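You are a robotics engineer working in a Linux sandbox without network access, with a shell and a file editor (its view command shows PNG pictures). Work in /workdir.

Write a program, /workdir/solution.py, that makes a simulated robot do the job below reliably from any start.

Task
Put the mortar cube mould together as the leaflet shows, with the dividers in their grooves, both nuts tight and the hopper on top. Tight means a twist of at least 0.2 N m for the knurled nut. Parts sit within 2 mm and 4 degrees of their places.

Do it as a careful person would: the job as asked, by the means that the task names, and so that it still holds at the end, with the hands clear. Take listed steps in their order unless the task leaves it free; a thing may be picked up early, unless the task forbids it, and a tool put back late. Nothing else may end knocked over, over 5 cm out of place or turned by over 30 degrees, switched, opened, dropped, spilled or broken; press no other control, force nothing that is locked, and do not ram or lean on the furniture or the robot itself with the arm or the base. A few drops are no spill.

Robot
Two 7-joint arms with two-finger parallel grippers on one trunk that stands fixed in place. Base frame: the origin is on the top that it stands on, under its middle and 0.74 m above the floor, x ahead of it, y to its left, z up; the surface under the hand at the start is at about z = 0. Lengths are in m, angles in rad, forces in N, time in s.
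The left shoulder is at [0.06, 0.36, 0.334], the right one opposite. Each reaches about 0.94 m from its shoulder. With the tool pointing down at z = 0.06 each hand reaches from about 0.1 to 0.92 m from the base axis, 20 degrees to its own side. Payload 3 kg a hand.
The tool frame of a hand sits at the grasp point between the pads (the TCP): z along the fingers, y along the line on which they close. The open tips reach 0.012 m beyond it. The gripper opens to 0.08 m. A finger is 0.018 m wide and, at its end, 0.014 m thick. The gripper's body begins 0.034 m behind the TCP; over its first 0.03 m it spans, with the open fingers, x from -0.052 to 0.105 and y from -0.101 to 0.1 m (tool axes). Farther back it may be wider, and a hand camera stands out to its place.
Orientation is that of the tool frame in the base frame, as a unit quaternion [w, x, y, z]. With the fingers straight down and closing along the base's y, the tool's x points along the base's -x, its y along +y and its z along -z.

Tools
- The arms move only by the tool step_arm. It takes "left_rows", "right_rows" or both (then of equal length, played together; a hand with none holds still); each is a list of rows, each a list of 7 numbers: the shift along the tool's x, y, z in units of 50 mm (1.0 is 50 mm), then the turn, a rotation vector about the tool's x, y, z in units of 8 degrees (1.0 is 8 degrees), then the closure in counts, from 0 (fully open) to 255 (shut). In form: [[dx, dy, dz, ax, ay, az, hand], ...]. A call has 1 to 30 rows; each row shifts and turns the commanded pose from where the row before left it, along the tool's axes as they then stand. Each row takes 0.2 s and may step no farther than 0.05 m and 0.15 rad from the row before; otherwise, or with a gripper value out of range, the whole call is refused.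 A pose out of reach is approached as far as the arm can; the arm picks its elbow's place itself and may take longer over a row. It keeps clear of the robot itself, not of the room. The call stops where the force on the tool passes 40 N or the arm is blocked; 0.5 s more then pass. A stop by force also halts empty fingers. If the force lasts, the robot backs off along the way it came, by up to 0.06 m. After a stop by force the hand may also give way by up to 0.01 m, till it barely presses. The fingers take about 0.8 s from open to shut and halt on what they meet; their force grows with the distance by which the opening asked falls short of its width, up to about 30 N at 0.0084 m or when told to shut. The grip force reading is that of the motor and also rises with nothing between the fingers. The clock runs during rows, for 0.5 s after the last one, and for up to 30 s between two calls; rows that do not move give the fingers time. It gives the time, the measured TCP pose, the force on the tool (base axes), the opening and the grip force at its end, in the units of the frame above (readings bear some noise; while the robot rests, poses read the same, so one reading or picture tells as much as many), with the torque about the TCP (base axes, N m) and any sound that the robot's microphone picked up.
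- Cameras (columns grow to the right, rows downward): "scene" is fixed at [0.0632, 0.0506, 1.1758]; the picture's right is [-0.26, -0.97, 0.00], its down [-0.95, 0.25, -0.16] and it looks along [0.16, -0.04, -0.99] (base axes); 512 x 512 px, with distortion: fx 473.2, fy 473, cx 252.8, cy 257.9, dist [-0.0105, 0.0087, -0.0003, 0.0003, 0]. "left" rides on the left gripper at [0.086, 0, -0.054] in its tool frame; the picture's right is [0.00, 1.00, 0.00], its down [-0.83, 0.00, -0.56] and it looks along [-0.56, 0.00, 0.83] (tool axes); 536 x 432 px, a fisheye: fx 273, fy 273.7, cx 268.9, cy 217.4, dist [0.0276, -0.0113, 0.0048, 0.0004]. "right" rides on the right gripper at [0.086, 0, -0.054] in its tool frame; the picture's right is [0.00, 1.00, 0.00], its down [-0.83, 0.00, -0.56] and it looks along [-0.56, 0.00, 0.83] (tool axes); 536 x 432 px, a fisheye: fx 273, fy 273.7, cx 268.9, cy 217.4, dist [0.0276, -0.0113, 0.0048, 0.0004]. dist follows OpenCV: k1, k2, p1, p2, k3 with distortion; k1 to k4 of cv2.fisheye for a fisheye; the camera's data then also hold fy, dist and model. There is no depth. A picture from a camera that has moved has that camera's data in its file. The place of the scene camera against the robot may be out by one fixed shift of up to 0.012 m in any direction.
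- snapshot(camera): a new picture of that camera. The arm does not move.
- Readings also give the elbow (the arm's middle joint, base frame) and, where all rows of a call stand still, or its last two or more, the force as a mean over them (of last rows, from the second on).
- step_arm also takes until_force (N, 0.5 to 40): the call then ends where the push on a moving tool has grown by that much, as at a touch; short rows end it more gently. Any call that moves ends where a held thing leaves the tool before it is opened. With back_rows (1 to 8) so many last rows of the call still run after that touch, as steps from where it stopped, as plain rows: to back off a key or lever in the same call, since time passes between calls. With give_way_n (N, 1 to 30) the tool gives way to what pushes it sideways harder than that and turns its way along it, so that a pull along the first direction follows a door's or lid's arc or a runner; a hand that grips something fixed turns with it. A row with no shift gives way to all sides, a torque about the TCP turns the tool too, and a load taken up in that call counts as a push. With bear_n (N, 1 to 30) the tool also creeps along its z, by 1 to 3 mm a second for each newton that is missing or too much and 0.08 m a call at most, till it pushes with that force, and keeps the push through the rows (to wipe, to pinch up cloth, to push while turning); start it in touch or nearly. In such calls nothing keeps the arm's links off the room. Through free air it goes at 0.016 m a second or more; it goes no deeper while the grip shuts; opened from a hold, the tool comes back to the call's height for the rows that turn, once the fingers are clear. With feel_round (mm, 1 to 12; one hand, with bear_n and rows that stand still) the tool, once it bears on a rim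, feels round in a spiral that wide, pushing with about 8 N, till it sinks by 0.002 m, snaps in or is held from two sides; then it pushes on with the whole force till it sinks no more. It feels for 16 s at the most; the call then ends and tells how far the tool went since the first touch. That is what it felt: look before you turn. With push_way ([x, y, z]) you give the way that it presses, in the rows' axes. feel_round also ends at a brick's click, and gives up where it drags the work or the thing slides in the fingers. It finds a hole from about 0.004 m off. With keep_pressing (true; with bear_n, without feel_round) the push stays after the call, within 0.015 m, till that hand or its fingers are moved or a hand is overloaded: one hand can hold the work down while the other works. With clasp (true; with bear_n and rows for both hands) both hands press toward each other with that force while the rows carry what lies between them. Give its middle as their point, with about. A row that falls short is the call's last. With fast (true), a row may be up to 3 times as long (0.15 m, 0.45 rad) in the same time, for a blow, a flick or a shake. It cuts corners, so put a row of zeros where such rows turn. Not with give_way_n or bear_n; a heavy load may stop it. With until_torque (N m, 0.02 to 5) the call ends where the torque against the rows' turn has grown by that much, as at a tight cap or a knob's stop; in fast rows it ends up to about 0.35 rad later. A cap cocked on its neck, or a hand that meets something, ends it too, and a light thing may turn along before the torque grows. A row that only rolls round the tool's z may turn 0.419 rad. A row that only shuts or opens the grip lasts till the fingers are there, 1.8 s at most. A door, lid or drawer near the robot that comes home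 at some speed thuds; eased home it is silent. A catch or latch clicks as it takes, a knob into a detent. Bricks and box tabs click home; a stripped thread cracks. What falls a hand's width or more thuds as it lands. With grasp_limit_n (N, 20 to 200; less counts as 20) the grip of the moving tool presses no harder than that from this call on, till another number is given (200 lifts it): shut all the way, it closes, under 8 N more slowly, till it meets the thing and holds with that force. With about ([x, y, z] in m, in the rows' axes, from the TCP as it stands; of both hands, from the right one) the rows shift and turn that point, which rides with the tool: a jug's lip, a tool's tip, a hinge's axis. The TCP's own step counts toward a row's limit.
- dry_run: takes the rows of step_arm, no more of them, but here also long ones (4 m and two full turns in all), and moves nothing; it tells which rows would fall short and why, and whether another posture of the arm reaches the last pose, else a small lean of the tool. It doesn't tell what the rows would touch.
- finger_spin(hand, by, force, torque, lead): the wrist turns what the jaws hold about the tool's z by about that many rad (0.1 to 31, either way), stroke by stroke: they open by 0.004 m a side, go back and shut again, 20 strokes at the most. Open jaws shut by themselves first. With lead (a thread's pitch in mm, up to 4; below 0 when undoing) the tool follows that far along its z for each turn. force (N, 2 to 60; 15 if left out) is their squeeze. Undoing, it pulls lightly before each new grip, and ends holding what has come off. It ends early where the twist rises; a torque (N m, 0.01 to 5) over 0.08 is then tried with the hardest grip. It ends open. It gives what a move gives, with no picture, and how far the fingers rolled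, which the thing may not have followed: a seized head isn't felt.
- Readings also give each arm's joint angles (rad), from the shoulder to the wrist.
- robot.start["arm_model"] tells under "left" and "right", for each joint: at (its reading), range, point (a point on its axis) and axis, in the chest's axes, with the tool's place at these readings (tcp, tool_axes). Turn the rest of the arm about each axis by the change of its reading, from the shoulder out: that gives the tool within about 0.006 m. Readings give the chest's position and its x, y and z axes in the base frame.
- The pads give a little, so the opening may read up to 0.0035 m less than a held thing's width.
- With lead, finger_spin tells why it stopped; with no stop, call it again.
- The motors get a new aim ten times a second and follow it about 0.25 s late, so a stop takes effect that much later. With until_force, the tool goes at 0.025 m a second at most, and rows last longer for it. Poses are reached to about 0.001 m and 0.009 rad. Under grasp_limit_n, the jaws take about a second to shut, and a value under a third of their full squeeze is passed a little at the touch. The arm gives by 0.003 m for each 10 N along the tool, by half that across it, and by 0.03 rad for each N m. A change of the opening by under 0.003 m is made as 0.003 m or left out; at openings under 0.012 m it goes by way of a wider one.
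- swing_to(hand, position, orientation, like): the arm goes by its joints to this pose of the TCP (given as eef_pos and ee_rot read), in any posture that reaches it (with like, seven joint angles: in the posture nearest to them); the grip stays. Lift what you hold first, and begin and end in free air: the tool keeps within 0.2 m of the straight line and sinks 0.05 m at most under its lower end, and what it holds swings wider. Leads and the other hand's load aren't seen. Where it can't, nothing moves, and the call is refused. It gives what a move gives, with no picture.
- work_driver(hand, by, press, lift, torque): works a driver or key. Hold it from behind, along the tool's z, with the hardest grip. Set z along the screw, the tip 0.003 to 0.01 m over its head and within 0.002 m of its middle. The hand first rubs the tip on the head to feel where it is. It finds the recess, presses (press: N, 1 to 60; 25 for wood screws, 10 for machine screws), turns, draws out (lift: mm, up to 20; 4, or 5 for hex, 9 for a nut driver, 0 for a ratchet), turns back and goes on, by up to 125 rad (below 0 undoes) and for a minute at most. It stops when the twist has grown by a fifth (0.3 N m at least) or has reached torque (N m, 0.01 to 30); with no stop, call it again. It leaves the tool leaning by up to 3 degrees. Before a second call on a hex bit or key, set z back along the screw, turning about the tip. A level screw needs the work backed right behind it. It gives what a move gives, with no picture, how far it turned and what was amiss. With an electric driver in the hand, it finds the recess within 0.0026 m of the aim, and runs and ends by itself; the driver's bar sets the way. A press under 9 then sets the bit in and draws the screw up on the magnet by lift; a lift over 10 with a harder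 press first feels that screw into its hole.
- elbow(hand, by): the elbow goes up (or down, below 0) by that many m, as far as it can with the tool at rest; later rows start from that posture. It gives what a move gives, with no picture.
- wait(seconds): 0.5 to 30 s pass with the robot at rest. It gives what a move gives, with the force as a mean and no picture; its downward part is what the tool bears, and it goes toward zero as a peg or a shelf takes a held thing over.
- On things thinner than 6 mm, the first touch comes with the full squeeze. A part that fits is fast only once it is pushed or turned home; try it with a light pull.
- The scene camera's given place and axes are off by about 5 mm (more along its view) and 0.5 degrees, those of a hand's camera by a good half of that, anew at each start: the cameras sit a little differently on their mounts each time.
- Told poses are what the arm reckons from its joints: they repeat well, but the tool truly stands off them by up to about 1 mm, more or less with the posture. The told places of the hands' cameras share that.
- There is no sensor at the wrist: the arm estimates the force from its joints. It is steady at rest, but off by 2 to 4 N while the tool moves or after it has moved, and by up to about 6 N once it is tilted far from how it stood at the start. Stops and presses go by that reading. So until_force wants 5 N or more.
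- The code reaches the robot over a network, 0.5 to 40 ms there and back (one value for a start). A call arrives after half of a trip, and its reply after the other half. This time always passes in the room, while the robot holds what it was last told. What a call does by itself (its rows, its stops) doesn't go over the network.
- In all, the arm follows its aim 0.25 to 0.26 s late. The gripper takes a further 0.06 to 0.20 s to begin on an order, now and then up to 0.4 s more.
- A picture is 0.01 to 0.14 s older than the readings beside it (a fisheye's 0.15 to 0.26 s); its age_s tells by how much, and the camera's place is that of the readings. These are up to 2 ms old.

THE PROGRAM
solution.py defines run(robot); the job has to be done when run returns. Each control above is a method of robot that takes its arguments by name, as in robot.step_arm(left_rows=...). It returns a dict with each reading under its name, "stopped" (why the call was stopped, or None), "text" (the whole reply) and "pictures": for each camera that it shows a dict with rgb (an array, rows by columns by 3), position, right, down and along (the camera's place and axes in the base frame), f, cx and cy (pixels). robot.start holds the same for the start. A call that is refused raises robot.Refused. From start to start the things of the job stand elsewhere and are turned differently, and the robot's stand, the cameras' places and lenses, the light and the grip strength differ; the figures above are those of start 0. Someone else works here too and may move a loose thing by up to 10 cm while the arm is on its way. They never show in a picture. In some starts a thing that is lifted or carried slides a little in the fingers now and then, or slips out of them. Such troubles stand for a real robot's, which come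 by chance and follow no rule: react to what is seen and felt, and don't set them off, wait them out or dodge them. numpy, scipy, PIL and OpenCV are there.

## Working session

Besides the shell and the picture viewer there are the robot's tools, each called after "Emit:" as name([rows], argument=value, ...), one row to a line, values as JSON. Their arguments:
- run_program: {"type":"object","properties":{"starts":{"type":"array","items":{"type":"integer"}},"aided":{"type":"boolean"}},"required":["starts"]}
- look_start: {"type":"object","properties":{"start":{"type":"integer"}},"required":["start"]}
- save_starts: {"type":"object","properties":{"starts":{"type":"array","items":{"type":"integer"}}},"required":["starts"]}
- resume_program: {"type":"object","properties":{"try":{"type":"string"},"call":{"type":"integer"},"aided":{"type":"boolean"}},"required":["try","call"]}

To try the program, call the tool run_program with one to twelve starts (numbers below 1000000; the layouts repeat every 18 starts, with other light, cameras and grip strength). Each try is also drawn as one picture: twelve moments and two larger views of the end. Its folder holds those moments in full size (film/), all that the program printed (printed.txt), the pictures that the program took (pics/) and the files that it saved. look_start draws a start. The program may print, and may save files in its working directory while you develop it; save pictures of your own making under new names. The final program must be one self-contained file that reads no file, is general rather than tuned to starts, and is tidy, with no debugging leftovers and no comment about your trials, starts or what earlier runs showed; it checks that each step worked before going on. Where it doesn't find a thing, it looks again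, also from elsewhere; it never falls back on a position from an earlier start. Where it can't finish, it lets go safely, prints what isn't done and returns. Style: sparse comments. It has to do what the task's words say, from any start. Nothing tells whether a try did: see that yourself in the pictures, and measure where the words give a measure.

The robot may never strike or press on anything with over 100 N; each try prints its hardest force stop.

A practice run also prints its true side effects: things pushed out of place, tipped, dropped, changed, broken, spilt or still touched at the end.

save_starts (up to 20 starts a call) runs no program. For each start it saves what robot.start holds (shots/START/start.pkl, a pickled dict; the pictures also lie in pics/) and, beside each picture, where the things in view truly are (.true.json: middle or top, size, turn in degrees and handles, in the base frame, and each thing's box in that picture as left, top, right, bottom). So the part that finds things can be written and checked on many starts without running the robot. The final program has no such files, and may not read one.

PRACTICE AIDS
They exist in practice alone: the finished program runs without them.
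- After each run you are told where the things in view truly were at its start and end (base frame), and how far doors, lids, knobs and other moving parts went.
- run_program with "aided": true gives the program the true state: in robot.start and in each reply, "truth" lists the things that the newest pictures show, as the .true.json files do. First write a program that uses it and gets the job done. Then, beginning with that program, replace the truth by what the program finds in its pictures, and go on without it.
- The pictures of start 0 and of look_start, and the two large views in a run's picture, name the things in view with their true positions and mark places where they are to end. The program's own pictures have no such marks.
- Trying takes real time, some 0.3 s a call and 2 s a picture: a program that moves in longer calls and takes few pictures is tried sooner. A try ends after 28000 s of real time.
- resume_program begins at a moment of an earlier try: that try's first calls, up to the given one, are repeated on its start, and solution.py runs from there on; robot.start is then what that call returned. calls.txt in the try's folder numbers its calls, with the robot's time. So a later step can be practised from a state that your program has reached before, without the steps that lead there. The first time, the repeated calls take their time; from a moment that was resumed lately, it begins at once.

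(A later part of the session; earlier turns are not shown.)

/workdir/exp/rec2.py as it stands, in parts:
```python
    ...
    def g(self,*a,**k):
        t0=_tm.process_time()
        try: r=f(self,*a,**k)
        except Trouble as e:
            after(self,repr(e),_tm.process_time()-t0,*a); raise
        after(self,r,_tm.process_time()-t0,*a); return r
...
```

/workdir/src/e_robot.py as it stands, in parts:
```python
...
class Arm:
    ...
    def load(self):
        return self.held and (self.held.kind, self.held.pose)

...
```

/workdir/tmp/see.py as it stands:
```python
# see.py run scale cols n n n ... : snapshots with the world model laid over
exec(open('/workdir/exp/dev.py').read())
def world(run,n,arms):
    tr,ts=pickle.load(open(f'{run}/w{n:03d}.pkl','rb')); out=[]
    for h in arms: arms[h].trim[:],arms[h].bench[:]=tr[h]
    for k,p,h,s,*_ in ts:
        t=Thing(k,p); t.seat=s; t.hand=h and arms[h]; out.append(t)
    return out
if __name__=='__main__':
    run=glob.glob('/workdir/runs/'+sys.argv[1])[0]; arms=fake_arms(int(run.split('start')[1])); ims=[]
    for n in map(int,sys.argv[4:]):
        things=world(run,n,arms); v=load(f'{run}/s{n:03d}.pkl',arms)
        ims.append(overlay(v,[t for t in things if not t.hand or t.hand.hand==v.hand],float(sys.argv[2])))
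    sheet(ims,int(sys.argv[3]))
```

```bash
cd /workdir && grep -n "def nut_shape" -A16 src/b_shapes.py; python - <<'EOF'
import re,glob,pickle,sys,numpy as np
for f in sorted(glob.glob('/workdir/runs/02[13]*/log.txt'))+glob.glob('/workdir/runs/01[45]*/log.txt'):
    run=f[:-8]; last=None; g=[]; tw=[]; lv=None
    for l in open(f):
        m=re.match(r'snap s(\d+) (\w+)',l)
        if m: last=m
        if l.startswith('# feel nut'):
            r=pickle.load(open(f'{run}/s{last[1]}.pkl','rb'))['read']; g.append((last[2][0],r[last[2]+'_gripper_force']))
        m=re.match(r'# level (\d\S+)',l)
        if m: lv=float(m[1])
        m=re.match(r'# stroke 0.6 twist (-?\d\S+)',l)
        if m and lv<65.6: tw.append(float(m[1]))
    print(run[-11:],sorted(set(g))[::max(1,len(set(g))-1)],tw,tw and round(np.mean(tw),2))
EOF
```

```text
77:def nut_shape():
78-    s, r = Shape(1.5), 13.2
79-    s.ring(0, 0, 17, r - 0.3)
80-    s.ring(0, 0, 0.3, r - 0.3)
81-    s.ring(0, 0, 17, 3)
82-    s.rod(0, 0, 1, 16, r)
83-    for a in np.arange(15, 90, 15) * DEG:
84-        x, y = (r - 0.3) * np.cos(a), (r - 0.3) * np.sin(a)
85-        s.box((-x, x), (-y, y), (0.3, 17))
86-    return s
87-
88-
89-def hopper_shape():
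90-    s = Shape()
91-    s.prism(rectangle(71, 50), 10, 39)
92-    s.prism(rectangle(68.1, 47), 7, 39)
93-    s.loop(rectangle(83, 64.7), 10)
021_start14 [('l', 34.8), ('l', 35.2)] [0.49, 0.28] 0.38
021_start19 [('l', 28.9), ('r', 29.5)] [0.26, 0.16, 0.28] 0.23
021_start26 [('l', 21.6), ('l', 22.5)] [] []
021_start33 [('l', 30.4), ('r', 31.6)] [0.46, 0.4] 0.43
021_start38 [('l', 26.5), ('r', 27.4)] [0.35] 0.35
021_start40 [] [] []
021_start42 [('l', 33.6), ('l', 34.4)] [0.22] 0.22
021_start43 [('r', 41.5), ('r', 42.6)] [0.47] 0.47
021_start45 [('r', 31.1), ('r', 32.4)] [0.17, 0.38, 0.21, 0.29] 0.26
021_start46 [] [] []
021_start47 [('l', 42.6), ('r', 43.2)] [0.6] 0.6
021_start53 [('l', 38.5), ('r', 39.4)] [-0.01, 0.48, 0.09, 0.42] 0.24
023_start54 [('l', 43.8), ('l', 44.5)] [0.42, 0.29] 0.36
023_start57 [('l', 25.2), ('l', 26.7)] [0.4, 0.19, 0.21, 0.29] 0.27
023_start58 [('l', 23.6), ('l', 24.4)] [0.21, 0.19, 0.27, 0.16, 0.42] 0.25
023_start59 [('l', 41.5), ('l', 42.6)] [0.49] 0.49
023_start60 [('l', 28.5), ('l', 29.4)] [0.27, 0.3, 0.24, 0.22, 0.29] 0.26
023_start64 [('l', 21.9), ('r', 22.1)] [0.25, 0.33] 0.29
023_start66 [('l', 23.7), ('l', 24.5)] [0.19, 0.23, 0.23, 0.19, 0.21, 0.25, 0.17, 0.33, 0.21, 0.31] 0.23
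023_start67 [('l', 25.6), ('r', 26.1)] [0.37, 0.35] 0.36
023_start70 [('l', 20.9), ('r', 21.3)] [0.18, 0.28, 0.3] 0.25
023_start71 [('l', 30.4), ('l', 31.7)] [0.26, 0.3, 0.39] 0.32
023_start76 [('l', 38.3), ('l', 39.3)] [0.25, 0.44, 0.56] 0.42
023_start82 [('l', 34.4), ('r', 35.5)] [0.25, 0.36, 0.37] 0.33
014_start21 [('l', 44.9), ('l', 45.1)] [] []
015_start21 [('l', 44.3), ('l', 45.1)] [] []
```

```bash
cd /workdir && sed -n 1,75p runs/024_start66/log.txt | cut -c1-260; grep -B3 -A12 "by=31" runs/012*/log.txt | cut -c1-300
```

```text
c1 963s step_arm l n=6  p=[396.5 127.3 83.0] F=[-0.7 -0.7 -0.1] Tz=-0.22 w=0.0418
c2 964s step_arm l n=1  p=[396.1 127.3 82.8] F=[-0.6 0.1 -0.6] Tz=-0.12 w=0.0418
c3 965s step_arm l n=1  p=[396.2 127.3 82.9] F=[-1.0 0.8 0.3] Tz=-0.11 w=0.0418
c4 967s step_arm l n=8 until_torque=0.15 p=[395.8 127.5 82.9] F=[-1.2 1.0 -0.3] Tz=-0.1 w=0.0418
c5 967s step_arm l n=1  p=[395.8 127.4 83.0] F=[-1.3 0.9 -0.4] Tz=-0.11 w=0.0418
## test 0.15 shut 0 False turned 1.20 -0.11 -0.1 -0.11 0
c6 969s step_arm l n=4  p=[395.7 127.1 82.5] F=[-0.1 0.6 -0.3] Tz=-0.05 w=0.0418
c7 969s step_arm l n=1  p=[395.9 127.3 82.6] F=[-1.2 0.7 -0.7] Tz=-0.17 w=0.0418
c8 970s step_arm l n=1  p=[395.7 127.2 82.5] F=[-1.5 -0.7 -0.9] Tz=-0.09 w=0.0262
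c9 971s step_arm l n=8 until_torque=0.15 p=[395.8 127.1 82.5] F=[-0.9 -0.2 -0.4] Tz=-0.18 w=0.0262 | stopped in row 2 (left hand): the torque grew by the amount asked; the commanded pose is now the measured one
c10 972s step_arm l n=1  p=[395.8 127.2 82.4] F=[-1.4 0.6 -0.4] Tz=-0.21 w=0.0423
## test 0.15 shut 1 True turned 0.02 -0.09 -0.18 -0.21 [([0.448, 0.418, 0.009], -78.0)]
c11 973s step_arm l n=2  p=[395.7 127.1 83.3] F=[-0.3 0.9 -0.2] Tz=-0.12 w=0.0423
c12 974s step_arm l n=1  p=[396.5 127.6 83.3] F=[-0.2 -0.2 -0.5] Tz=-0.09 w=0.0423
c13 976s step_arm l n=8 until_torque=0.25 p=[395.9 127.2 82.7] F=[-1.1 0.6 0.3] Tz=-0.14 w=0.0423
## test 0.25 shut 0 False turned 1.20 -0.09 -0.14 -0.14 0
c14 977s step_arm l n=4  p=[395.6 127.5 82.9] F=[-1.1 0.5 -0.7] Tz=-0.17 w=0.0423
c15 978s step_arm l n=1  p=[395.6 127.6 82.8] F=[-0.6 1.1 -1.0] Tz=-0.14 w=0.0423
c16 980s step_arm l n=1  p=[396.2 126.8 82.9] F=[1.9 -1.1 -0.9] Tz=-0.23 w=0.0262
c17 981s step_arm l n=8 until_torque=0.25 p=[396.1 126.9 82.9] F=[-0.9 -0.4 1.1] Tz=-0.19 w=0.0265 | stopped in row 2 (left hand): the torque grew by the amount asked; the commanded pose is now the measured one
c18 982s step_arm l n=1  p=[396.1 126.9 82.8] F=[-1.1 0.0 1.0] Tz=-0.22 w=0.0425
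## test 0.25 shut 1 True turned 0.05 -0.23 -0.19 -0.22 [([0.448, 0.418, 0.009], -78.0)]
c19 983s step_arm l n=2  p=[396.0 126.8 82.6] F=[-0.7 0.7 -0.5] Tz=-0.27 w=0.0425
c20 983s step_arm l n=1  p=[396.7 127.2 82.6] F=[-0.8 0.3 -0.6] Tz=-0.16 w=0.0425
c21 984s step_arm l n=1  p=[396.1 126.7 82.4] F=[-2.0 -0.4 -0.5] Tz=-0.1 w=0.0262
c22 987s step_arm l n=8 until_torque=0.3 p=[396.7 126.9 82.6] F=[1.4 -1.4 -1.2] Tz=-0.05 w=0.0265
c23 988s step_arm l n=1  p=[396.7 127.0 82.5] F=[-0.2 0.4 -1.2] Tz=-0.16 w=0.0425
## test 0.3 shut 1 False turned 1.20 -0.1 -0.05 -0.16 [([0.448, 0.418, 0.009], -78.0)]
c24 989s step_arm l n=4  p=[395.6 127.3 82.8] F=[-0.8 0.1 0.8] Tz=-0.18 w=0.0425
c25 990s step_arm l n=1  p=[396.3 127.6 82.6] F=[-0.3 0.0 0.4] Tz=-0.05 w=0.0425
c26 992s step_arm l n=1  p=[395.8 127.0 82.6] F=[-0.4 -0.8 0.0] Tz=-0.08 w=0.0262
c27 995s step_arm l n=8 until_torque=0.4 p=[396.7 126.9 82.7] F=[-1.0 0.2 -0.1] Tz=-0.06 w=0.0265
c28 996s step_arm l n=1  p=[396.4 127.2 82.5] F=[-0.9 0.8 -0.1] Tz=-0.11 w=0.0425
## test 0.4 shut 1 False turned 1.20 -0.08 -0.06 -0.11 [([0.448, 0.418, 0.009], -78.0)]
c29 997s step_arm l n=4  p=[396.1 127.7 83.1] F=[-1.6 0.4 -1.0] Tz=-0.17 w=0.0425
c30 998s step_arm l n=1  p=[396.2 127.6 83.0] F=[-0.8 0.3 -0.5] Tz=-0.11 w=0.0425
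c31 999s step_arm l n=1  p=[395.8 127.2 82.9] F=[-2.5 -1.4 -0.7] Tz=-0.1 w=0.0262
c32 1002s step_arm l n=8 until_torque=0.5 p=[396.9 127.0 83.0] F=[2.6 2.5 -0.3] Tz=-0.08 w=0.0265
c33 1002s step_arm l n=1  p=[396.9 126.9 82.9] F=[-0.7 0.7 -0.3] Tz=-0.21 w=0.0415
## test 0.5 shut 1 False turned 1.20 -0.1 -0.08 -0.21 [([0.448, 0.418, 0.009], -78.0)]
c34 1004s step_arm l n=4  p=[395.6 127.3 82.5] F=[-0.2 0.6 -0.6] Tz=-0.22 w=0.0415
c35 1004s step_arm l n=1  p=[396.1 127.4 82.5] F=[-0.2 1.2 -0.7] Tz=-0.07 w=0.0415
c36 1006s step_arm l n=1  p=[395.8 127.0 82.5] F=[-2.4 -0.9 -0.9] Tz=-0.15 w=0.0262
c37 1009s step_arm l n=8 until_torque=0.7 p=[396.5 126.9 82.8] F=[0.2 0.3 0.1] Tz=-0.03 w=0.0265
c38 1010s step_arm l n=1  p=[396.1 127.2 82.6] F=[0.1 0.2 -0.2] Tz=-0.17 w=0.0425
## test 0.7 shut 1 False turned 1.20 -0.15 -0.03 -0.17 [([0.448, 0.418, 0.009], -78.0)]
c39 1011s step_arm l n=3  p=[395.5 127.1 83.2] F=[-0.7 -0.2 -0.5] Tz=-0.06 w=0.0425
c40 1011s step_arm l n=1  p=[395.9 126.7 82.8] F=[-1.0 0.2 -0.5] Tz=-0.09 w=0.0425
c41 1013s step_arm l n=1  p=[395.9 126.8 82.8] F=[-0.9 0.2 -0.3] Tz=-0.12 w=0.0265
c42 1014s step_arm l n=1  p=[395.8 126.8 82.8] F=[-1.2 0.6 -0.5] Tz=-0.27 w=0.0265
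## undo -0.15 [([0.448, 0.418, 0.009], -78.0)] 132.4
c43 1014s step_arm l n=1  p=[395.7 126.8 82.8] F=[-1.9 0.7 0.6] Tz=-0.27 w=0.0265
## undo -0.15 [([0.448, 0.418, 0.009], -78.0)] 134.8
c44 1015s step_arm l n=1  p=[395.7 126.8 82.8] F=[-1.3 1.4 -0.4] Tz=-0.33 w=0.0262
## undo -0.21 [([0.448, 0.418, 0.009], -78.0)] 137.3
c45 1016s step_arm l n=1  p=[395.7 126.7 82.8] F=[-0.7 1.1 -0.5] Tz=-0.18 w=0.026
## undo -0.06 [([0.448, 0.418, 0.009], -78.0)] 139.3
c46 1017s step_arm l n=1  p=[395.7 126.7 82.8] F=[-1.1 0.6 -0.5] Tz=-0.28 w=0.026
## undo -0.16 [([0.448, 0.418, 0.009], -78.0)] 141.7
c47 1017s step_arm l n=1  p=[395.6 126.8 82.8] F=[-1.8 0.3 0.2] Tz=-0.1 w=0.0257
## undo 0.02 [([0.448, 0.418, 0.009], -78.0)] 144.0
c48 1018s step_arm l n=1  p=[395.6 126.7 82.7] F=[-1.0 0.2 0.8] Tz=-0.39 w=0.0257
## undo -0.27 [([0.448, 0.418, 0.009], -78.0)] 146.0
c49 1019s step_arm l n=1  p=[395.6 126.7 82.7] F=[-0.8 -0.1 -0.1] Tz=-0.41 w=0.0257
## undo -0.29 [([0.448, 0.418, 0.009], -78.0)] 148.2
c50 1020s step_arm l n=1  p=[395.6 126.6 82.7] F=[-0.5 0.7 -0.9] Tz=-0.28 w=0.026
## undo -0.16 [([0.448, 0.418, 0.009], -78.0)] 150.5
c51 1020s step_arm l n=1  p=[395.6 126.6 82.7] F=[-0.1 0.7 -0.8] Tz=-0.41 w=0.0262
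## undo -0.29 [([0.448, 0.418, 0.009], -78.0)] 152.9
c52 1021s step_arm l n=1  p=[395.6 126.6 82.6] F=[-0.3 0.5 -1.2] Tz=-0.14 w=0.0423
## q [0.33 0.16 0.25 2.69 -0.14 0.30 0.24] [395.6 126.6 82.6][41.4 175.2 0.0]
c53 1022s elbow l n=0 by=0.1 p=[395.6 126.6 82.6] F=[-0.3 0.5 -1.1] Tz=-0.15 w=0.0423 | left hand out of reach, approached as far as the arm can: row 1
## q [0.33 0.16 0.25 2.69 -0.14 0.30 0.24] [395.6 126.6 82.6][41.4 175.2 0.0]
c54 1023s step_arm l n=2  p=[395.3 127.1 127.9] F=[-0.9 0.2 0.2] Tz=-0.17 w=0.0423
## lifted [395.3 127.1 127.9][41.4 175.2 0.0]
# sight [0.82 2471.91] [454.5 44.0 0.6][-0.2 0.1 93.1] seat off [0.0 0.0 0.0][0.0 0.0 0.0]
level [-98.0 -0.1 68.3][0.0 0.0 0.0] tool [0.5 -0.2 82.5][-59.2 169.5 0.1] q [-0.02 0.69 0.82 2.07 -0.78 0.73 -2.67]
c27 688s step_arm l n=9  p=[460.0 -52.9 83.6] F=[0.5 -0.7 -0.5] Tz=-0.15 w=0.0398
c28 757s finger_spin l n=0 by=31 lead=1 torque=0.3 p=[460.1 -51.8 83.8] F=[0.6 0.6 0.5] Tz=-0.36 w=0.0412 | fingers rolled: 20.071 / strokes: 7
c29 758s wait l n=0 seconds=0.5 p=[460.1 -51.8 83.9] F=[0.6 0.7 0.4] Tz=-0.36 w=0.0412
snap s005 left
# sight [0.80 2666.83] [454.5 44.5 0.3][-0.3 0.1 93.1] seat off [0.0 0.0 0.0][0.0 0.0 0.0]
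level [-98.0 0.0 65.5][0.0 0.0 0.0] tool [1.1 -0.5 83.2][9.4 179.2 -0.1] q [-0.11 0.77 0.92 2.06 -0.90 0.79 -3.38]
truth [('mould base', [0.455, 0.046, 0.038], [0.0, 0.076], 93.0), ('clamp bar', [0.45, 0.144, 0.056], [0.047, 0.065], -87.0), ('clamp bar', [0.461, -0.052, 0.056], [0.047, 0.065], 93.0), ('knurled nut', [0.613, 0.275, 0.009], [0.0, 0.017], 37.0)]
['stopped', 'text', 't', 'chest position', 'chest axes', 'fingers rolled', 'strokes', 'truth', 'pictures']
c31 759s step_arm l n=5  p=[460.8 -51.0 83.9] F=[0.8 -1.4 1.4] Tz=-0.2 w=0.0412
c32 760s wait l n=0 seconds=0.5 p=[460.5 -51.2 83.8] F=[0.6 -0.9 1.2] Tz=-0.2 w=0.0412
c33 762s step_arm l n=1  p=[461.0 -52.2 84.1] F=[2.3 -5.5 1.3] Tz=-0.26 w=0.0255
c34 762s step_arm l n=3 until_torque=0.3 p=[460.7 -52.4 84.1] F=[0.5 -2.2 1.0] Tz=-0.31 w=0.0256 | stopped in row 2 (left hand): the torque grew by the amount asked; the commanded pose is now the measured one
c35 763s wait l n=0 seconds=0.5 p=[460.7 -52.4 84.0] F=[-2.1 1.4 3.3] Tz=-0.36 w=0.0255
q [0.17 0.59 0.62 2.09 -0.59 0.64 -1.64]
```

```bash
cd /workdir && ls && wc -l src/*.py && cat mk.sh && cat src/c_viewfind.py
```

```text
__pycache__
exp
mk.sh
pics
res.sh
runs
shots
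solution.py
src
start0
tmp
   190 src/a_geom.py
   177 src/b_shapes.py
   243 src/c_view.py
   243 src/c_viewfind.py
   154 src/c_viewhunt.py
   152 src/d_arm.py
   351 src/e_robot.py
   383 src/f_plan.py
   546 src/g_job.py
  2439 total
#!/bin/sh
cd /workdir; cat src/*.py exp/rec.py exp/rec2.py "$@" > solution.py; python -m pyflakes solution.py 2>/dev/null | head; python -m py_compile solution.py


# ---------------------------------------------------------------- finding things by colour and outline

def ramp(x, zero, one):
    return np.clip((x - zero) / (one - zero), 0, 1)


def shade(name, colour):
    """How well colours fit a material; they come as logarithms against the bench's colour."""
    light, red, yellow = colour.mean(-1), colour[..., 0] - colour[..., 1], colour[..., 1] - colour[..., 2]
    blue = ramp(-red - yellow, 0.3, 0.6)
    steel = ramp(-red - yellow, 0.05, 0.16) * (1 - blue) * ramp(light, -0.9, -0.5)
    white = ramp(light, 0.15, 0.5) * ramp(yellow + red, 0.15, 0.0) * (1 - blue)
    brass = ramp(yellow, 0.15, 0.35) * ramp(red - yellow, 0.1, -0.1)
    return {"red": ramp(red - 0.5 * np.maximum(yellow, 0), 0.15, 0.4), "blue": blue, "wood": ramp(yellow, 0.06, 0.18),
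            "brass": brass, "bright brass": brass * ramp(light, -0.7, 0.1),
            "steel": steel, "white": white, "bright steel": np.maximum(white, steel * ramp(light, -0.6, 0.1))}[name]


# Seen from above: material, height, half sizes of the patch and of its hole, width of the band round it (mm).
LOOKS = {"leaflet": ("white", 8, (12, 208), None, 24), "base": ("steel", 15, (119, 74), None, 12),
         "hopper": ("blue", 14, (83, 65), (64, 43), 12), "rack": ("wood", 18, (30, 78), None, 12),
         "wall": ("bright steel", 40, (109, 7), None, 10),
         "clamp bar": ("red", 18, (68, 10), None, 10), "nut": ("brass", 17, (11, 11), None, 12),
         "divider": ("bright brass", 46, (22, 4), None, 9)}
CELL = 3 * MM


def behind_sheet(leaflet, eye, P):
    back = inv(leaflet.pose @ pitched(-SHEET_LEAN))
    e, p = apply(back, eye), apply(back, P)
    hit = e + (p - e) * (e[2] / np.maximum(e[2] - p[:, 2], 1e-6))[:, None]
    return (p[:, 2] < 0) & (np.abs(hit[:, 1]) < SHEET[0] * MM / 2) & (hit[:, 0] > 0) & (hit[:, 0] < SHEET[1] * MM)


def overhead(views, xs, ys, z, leaflet=None):
    """The colours on a level grid, each from the views that look most steeply at it; and where they are known."""
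    P = np.stack(np.broadcast_arrays(xs[None], ys[:, None], z), -1).reshape(-1, 3)
    colour, weight = np.zeros((len(P), 3)), np.zeros(len(P))
    for view in views:
        steep = unit(view.eye - P)[:, 2]
        i = np.flatnonzero(steep > 0.55)
        if leaflet:
            i = i[~behind_sheet(leaflet, view.eye, P[i])]
        uv = view.project(P[i])
        ok = view.shows(P[i], uv)
        i, uv = i[ok], np.rint(uv[ok]).astype(int)
        w = steep[i] ** 16 / view.eye[2] ** 2
        colour[i] += w[:, None] * np.log((view.rgb[uv[:, 1], uv[:, 0]] + 4) / (view.bench + 4))
        weight[i] += w
    shape = len(ys), len(xs)
    return (colour / (weight[:, None] + 1e-12)).reshape(*shape, 3), (weight > 0).reshape(shape)


def summit(a, b, c):
    return 0.5 * (a - c) / np.minimum(a - 2 * b + c, -1e-6)


def square(xy, reach):
    return [(v - reach, v + reach) for v in xy]


def patches(views, look, area, leaflet=None, count=12, turns=(0, np.pi / 2)):
    """Places (score, x, y, yaw) within the area where a patch stands out from the band round it."""
    material, height, half, hole, band = look
    size = int((np.hypot(*half) + band) * MM / CELL) + 2
    (x0, x1), (y0, y1) = area
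    xs, ys = np.arange(x0 - size * CELL, x1 + size * CELL, CELL), np.arange(y0 - size * CELL, y1 + size * CELL, CELL)
    colour, known = overhead(views, xs, ys, height * MM, leaflet)
    value, known = (shade(material, colour) * known).astype(np.float32), known.astype(np.float32)
    if look is LOOKS["leaflet"]:
        value = cv2.morphologyEx(value, cv2.MORPH_CLOSE, np.ones((9, 45), np.uint8).T)
    u, v = np.meshgrid(*[np.arange(-size, size + 1) * CELL / MM] * 2)
    best, best_yaw = np.zeros(value.shape), np.zeros(value.shape)
    n = int(turns[1] * max(half) / 7)
    for yaw in turns[0] + np.arange(-n, n + 1) * turns[1] / (n + 0.5):
        a, b = u * np.cos(yaw) + v * np.sin(yaw), v * np.cos(yaw) - u * np.sin(yaw)
        out = np.maximum(np.abs(a) - half[0], np.abs(b) - half[1])
        if hole:
            out = np.maximum(out, -np.maximum(np.abs(a) - hole[0], np.abs(b) - hole[1]))
        inside, around = ramp(out, 1.5, -1.5) * (out > -20), ramp(out, 0, 3) * (out < band)
        if look is LOOKS["leaflet"]:
            around = around * (a < half[0])
        elif half[0] > 4 * half[1]:
            around = around * np.where(np.abs(b) < half[1], 3, 1)
        inside, around = inside / inside.sum(), around / around.sum()
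        score = cv2.filter2D(value, -1, (inside - around).astype(np.float32), borderType=cv2.BORDER_CONSTANT)
        best_yaw[score > best] = yaw
        best = np.maximum(best, score)
    peak = (best >= cv2.dilate(best, np.ones((9, 9)))) & (best > 0.15)
    rows, columns = np.array(np.nonzero(peak[size:-size, size:-size])) + size
    order = np.argsort(-best[rows, columns])[:count]
    return [(best[i, j], xs[j] + CELL * summit(*best[i, j - 1:j + 2]), ys[i] + CELL * summit(*best[i - 1:i + 2, j]),
             best_yaw[i, j]) for i, j in zip(rows[order], columns[order])]


def bench_colour(views):
    x, y = np.meshgrid(np.arange(0.1, 0.45, 0.01), np.arange(-0.45, 0.5, 0.01))
    P = np.c_[x.ravel(), y.ravel(), np.zeros(x.size)]
    seen = [view.project(P)[view.shows(P)].astype(int) for view in views]
    return np.median(np.concatenate([view.rgb[uv[:, 1], uv[:, 0]] for view, uv in zip(views, seen)]), 0)


KIT = {"leaflet": 1, "base": 1, "hopper": 1, "rack": 2, "wall": 3, "clamp bar": 2, "nut": 2, "divider": 8}
BENCH = ((-0.14, 0.8), (-0.8, 0.92))
ON_BENCH = np.array([6 * MM, 6 * MM, 0, 0, 0, 4 * DEG])
TRIM = np.array([3 * MM, 3 * MM, 5 * MM] + [0.3 * DEG] * 3)


def steepest(views, thing, count):
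    """The views that show a thing best."""
    def worth(view):
        sight = view.eye - thing.pose[:3, 3]
        corners = apply(thing.pose, thing.shape.points[::len(thing.shape.points) // 20 + 1])
        return view.shows(corners).mean() * unit(sight)[2] ** 3 / np.linalg.norm(sight)
    return [v for w, v in sorted(((worth(v), v) for v in views), key=lambda pair: -pair[0])[:count] if w > 0]


def lay_on(views, thing, others, span=8 * MM, turn=4 * DEG):
    """Finds the exact place of a thing that stands level and is known roughly."""
    if not views:
        return
    size = np.abs(thing.shape.bounds()).max()
    pixel = min(np.linalg.norm(v.eye - thing.pose[:3, 3]) / v.focal[0] for v in views)
    turn = 0 if thing.kind == "nut" and tilt_of(thing.pose) < 0.5 else turn
    while span > 1.5 * pixel:
        pitch = max(0.7 * pixel, span / 8)
        steps = grid((span, pitch), (span, pitch), None, None, None, (turn, max(pitch / size, turn / 8)) if turn else None)
        search(views, thing, others, steps, min(40, (span + turn * size) / pixel + 3))
        span, turn = span / 3, turn / 3
    fit(views, [(thing, ON_BENCH * (1, 1, 1, 1, 1, turn > 0))], others)


def rough_trim(views, things, leaflet):
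    """Corrects a camera's mount so that its views agree on where the patches of colour are."""
    rows = []
    for (k, thing), view in itertools.product(enumerate(things), views):
        look = LOOKS[thing.kind]
        outline = apply(thing.pose, [(x * MM, y * MM, 0.02) for x, y in rectangle(*look[2])])
        if unit(view.eye - outline)[:, 2].min() > 0.7 and view.shows(outline).all():
            for score, x, y, _ in patches([view], look, square(thing.xy, 0.015), leaflet, 1, (yaw_of(thing.pose), 0.08)):
                if score > 0.5:
                    rows.append((k, view.told, unit(apply(inv(view.pose), (x, y, look[1] * MM))), look[1] * MM))
    if len(rows) < 8:
        return
    index, told, sight, height = (np.array(column) for column in zip(*rows))

    def misses(v):
        cameras = told @ nudge(v * TRIM)
        way = np.einsum("nij,nj->ni", cameras[:, :3, :3], sight)
        xy = cameras[:, :2, 3] + way[:, :2] * ((height - cameras[:, 2, 3]) / way[:, 2])[:, None]
        same = index[:, None] == index
        return np.r_[(xy - same @ xy / same.sum(1)[:, None]).ravel() / (1.5 * MM), v]

    views[0].trim[:] = nudge(least_squares(misses, np.zeros(6), loss="soft_l1").x * TRIM)


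def tell_wall(views, wall):
    """How plainly the +y and the -y face of a wall show grooves."""
    depth = np.zeros(2)
    for (side, y), view in itertools.product(enumerate((5.3, -5.3)), views):
        for sign, places in ((1, GROOVES), (-1, (-86, -48, 0, 48, 86))):
            P = apply(view.place(wall), np.array([(x, v, WALL_HEIGHT) for x in places for v in (y, 0)]) * MM)
            grey = view.sample(view.project(P)[None])[0].mean(1)
            seen = view.shows(P).reshape(-1, 2).all(1)
            if seen.any():
                depth[side] += sign * np.mean((grey[1::2] - grey[::2])[seen]) / len(views)
    return depth


def label_contrast(view, base, others):
    """How much more patterned the middle of the base's -y face is than its flanks; None if it is hidden."""
    x = np.arange(-85, 86, 1.0)
    P = apply(base, np.array([(u, -75, z) for z in (6, 8, 10) for u in x]) * MM)
    seen = view.shows(P)
    for other in others:
        seen &= ~hidden_by(other.shape.boxes, other.pose, view.eye, P)
    grey = view.sample(view.project(P).reshape(3, -1, 2)).mean(2)
    pattern = np.abs(cv2.blur(grey, (2, 1)) - cv2.blur(grey, (9, 1))).ravel()
    middle, flanks = np.tile(np.abs(x) < 33, 3) & seen, np.tile(np.abs(x) > 43, 3) & seen
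    return np.median(pattern[middle]) / np.median(pattern[flanks]) if min(middle.sum(), flanks.sum()) > 100 else None


def overlap(a, b):
    if {a.kind, b.kind} == {"divider", "rack"} or b.kind == "leaflet" != a.kind:
        return False
    other = Obstacles()
    other.add(b.shape.extent() * (1, 1, 10), levelled(b.pose, 0), 0)
    return other.to_boxes(a.shape.extent() * (1, 1, 10), levelled(a.pose, 0)[None])[0] < -3 * MM


def spot(kind, views, area, things, count):
    """Up to count things of a kind that stand in the area, apart from the things known."""
    leaflet = next((t for t in things if t.kind == "leaflet"), None)
    slots = [t.pose @ frame((0, y * MM, RACK_FLOOR * MM)) for t in things if t.kind == "rack" for y in RACK_SLOTS]
    found, robot = [], Obstacles()
    for boxes, y in ((MAST[:2], 0), (PEDESTAL, 0.36), (PEDESTAL, -0.36)):
        robot.add(boxes, flat(0.06 * (y != 0), y), 0)
    for score, x, y, yaw in patches(views, LOOKS[kind], area, leaflet, 3 * count + 6,
                                    (0, 0.7 if kind == "leaflet" else np.pi / 2)):
        thing = Thing(kind, flat(x, y, 0, yaw))
        if kind == "leaflet":
            thing.pose = thing.pose @ frame((-0.012, 0, 0))
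        if kind == "divider":
            thing.pose = next((T for T in slots if np.linalg.norm(T[:2, 3] - (x, y)) < 0.014), thing.pose)
        known = things + [t for _, t in found]
        if robot.to_boxes(thing.shape.extent(), thing.pose[None])[0] < -0.012 or any(overlap(thing, t) for t in known):
            continue
        best = steepest(views, thing, 3)
        lay_on(best, thing, known, 0.02 if kind == "leaflet" else 4 * MM, 3 * DEG)
        share = support(best, thing, known)[0]
        if score + share > 0.85:
            found.append((score + share, thing))
        if sum(worth > 1.2 for worth, _ in found) == count:
            break
    return [thing for _, thing in sorted(found, key=lambda pair: -pair[0])[:count]]


IN_HAND = np.array([1 * MM, 0.6 * MM, 0.6 * MM, 0.3 * DEG, 0.5 * DEG, 0.3 * DEG])


def feel(view, thing, others):
    """Finds how a held thing lies in the fingers, where it may have slid down or swung; returns the support."""
    sigma = IN_HAND * (1, 1, 1, 6 if thing.kind == "hopper" else 1, 1, 1)
    size = np.abs(thing.shape.bounds()).max()
    slides = np.concatenate([np.outer(np.arange(1.5, 16, 0.3) * MM, np.r_[way, 0, 0, 0])
                             for way in (unit(-view.tool[2, :3] * (1, 0, 1)), (0, 0, 1))])
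    wide = grid((4 * MM, 0.3 * MM), None, (4.5 * MM, 0.3 * MM), None, (3 * DEG, max(0.4 * DEG, 0.3 * MM / size)), None)
    trials = [(thing.pose, None, 0), (thing.pose, wide * (0.8, 1, 0.5, 1, 0.4, 1), 0.1), (thing.pose, slides, 0.12)]
    trials += [(frame((0, 0, slide * MM)) @ pitched(swing * DEG) @ thing.pose, wide, 0.32)
               for swing in (2, -2, 6, -6, 11, -11, 17, -17, 24, -24) for slide in (2, 9)]
    best = (-1, None, 0)
    for thing.pose, steps, doubt in trials:
        if best[0] > 0.82 - doubt:
            break
        if steps is not None:
            search([view], thing, others, steps, 50 if steps is slides else 26)
        fit([view], [(thing, sigma)], others)
        share = support([view], thing, others)[0]
        best = max(best, (share - doubt, thing.pose, share), key=lambda trial: trial[0])
    thing.pose = best[1]
    return best[2]
```

```bash
cd /workdir && cat tmp/l1.py && cat tmp/sub.py && ls runs | tail -40
```

```text
exec(open('/workdir/tmp/see.py').read().split("if __name__")[0])
import re
def survey_views(run):
    log=open(run+'/log.txt').read().split('# trim')[0]
    ns=[int(n) for n in re.findall(r'snap s(\d+)',log)]
    arms=fake_arms(int(run.split('start')[1])); tr,ts=pickle.load(open(run+'/survey.pkl','rb'))
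    for h in arms: arms[h].trim[:],arms[h].bench[:]=tr[h]
    return [load(f'{run}/s{n:03d}.pkl',arms) for n in ns],ts
if __name__=='__main__':
  ims=[]
  for r in sys.argv[1:]:
    views,ts=survey_views('/workdir/runs/'+r)
    for vs in (views[:8],views):
        print(r,len(vs))
        for score,x,y,yaw in patches(vs,LOOKS['leaflet'],BENCH,None,9,(0,.7)):
            t=Thing('leaflet',flat(x,y,0,yaw)@frame((-.012,0,0))); best=steepest(vs,t,3); lay_on(best,t,[],.02,3*DEG)
            print('  %.2f %.0f %.0f %.0f'%(score,x*1e3,y*1e3,yaw/DEG),'-> %.0f %.0f %.0f'%(*t.xy*1e3,yaw_of(t.pose)/DEG),'sup %.2f %.0f'%support(best,t,[]),'all %.2f %.0f'%support(vs,t,[]))
    c,k=overhead(views,np.arange(0,1,.002),np.arange(-.2,.9,.002),.008)
    ims.append(np.clip(np.exp(c)*110*k[...,None],0,255).astype(np.uint8).transpose(1,0,2)[::-1,::-1,::-1].copy())
  sheet(ims,3)
def sub(f,a,b):
    f='/workdir/src/'+f if '/' not in f else '/workdir/'+f
    s=open(f).read(); assert s.count(a)==1,(f,a,s.count(a)); open(f,'w').write(s.replace(a,b))
020_start48
020_start49
020_start53
021_start14
021_start19
021_start26
021_start33
021_start38
021_start40
021_start42
021_start43
021_start45
021_start46
021_start47
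021_start53
022_start0
022_start10
022_start12
022_start13
022_start16
022_start18
022_start21
022_start22
022_start3
022_start4
022_start46
022_start5
023_start54
023_start57
023_start58
023_start59
023_start60
023_start64
023_start66
023_start67
023_start70
023_start71
023_start76
023_start82
024_start66
```

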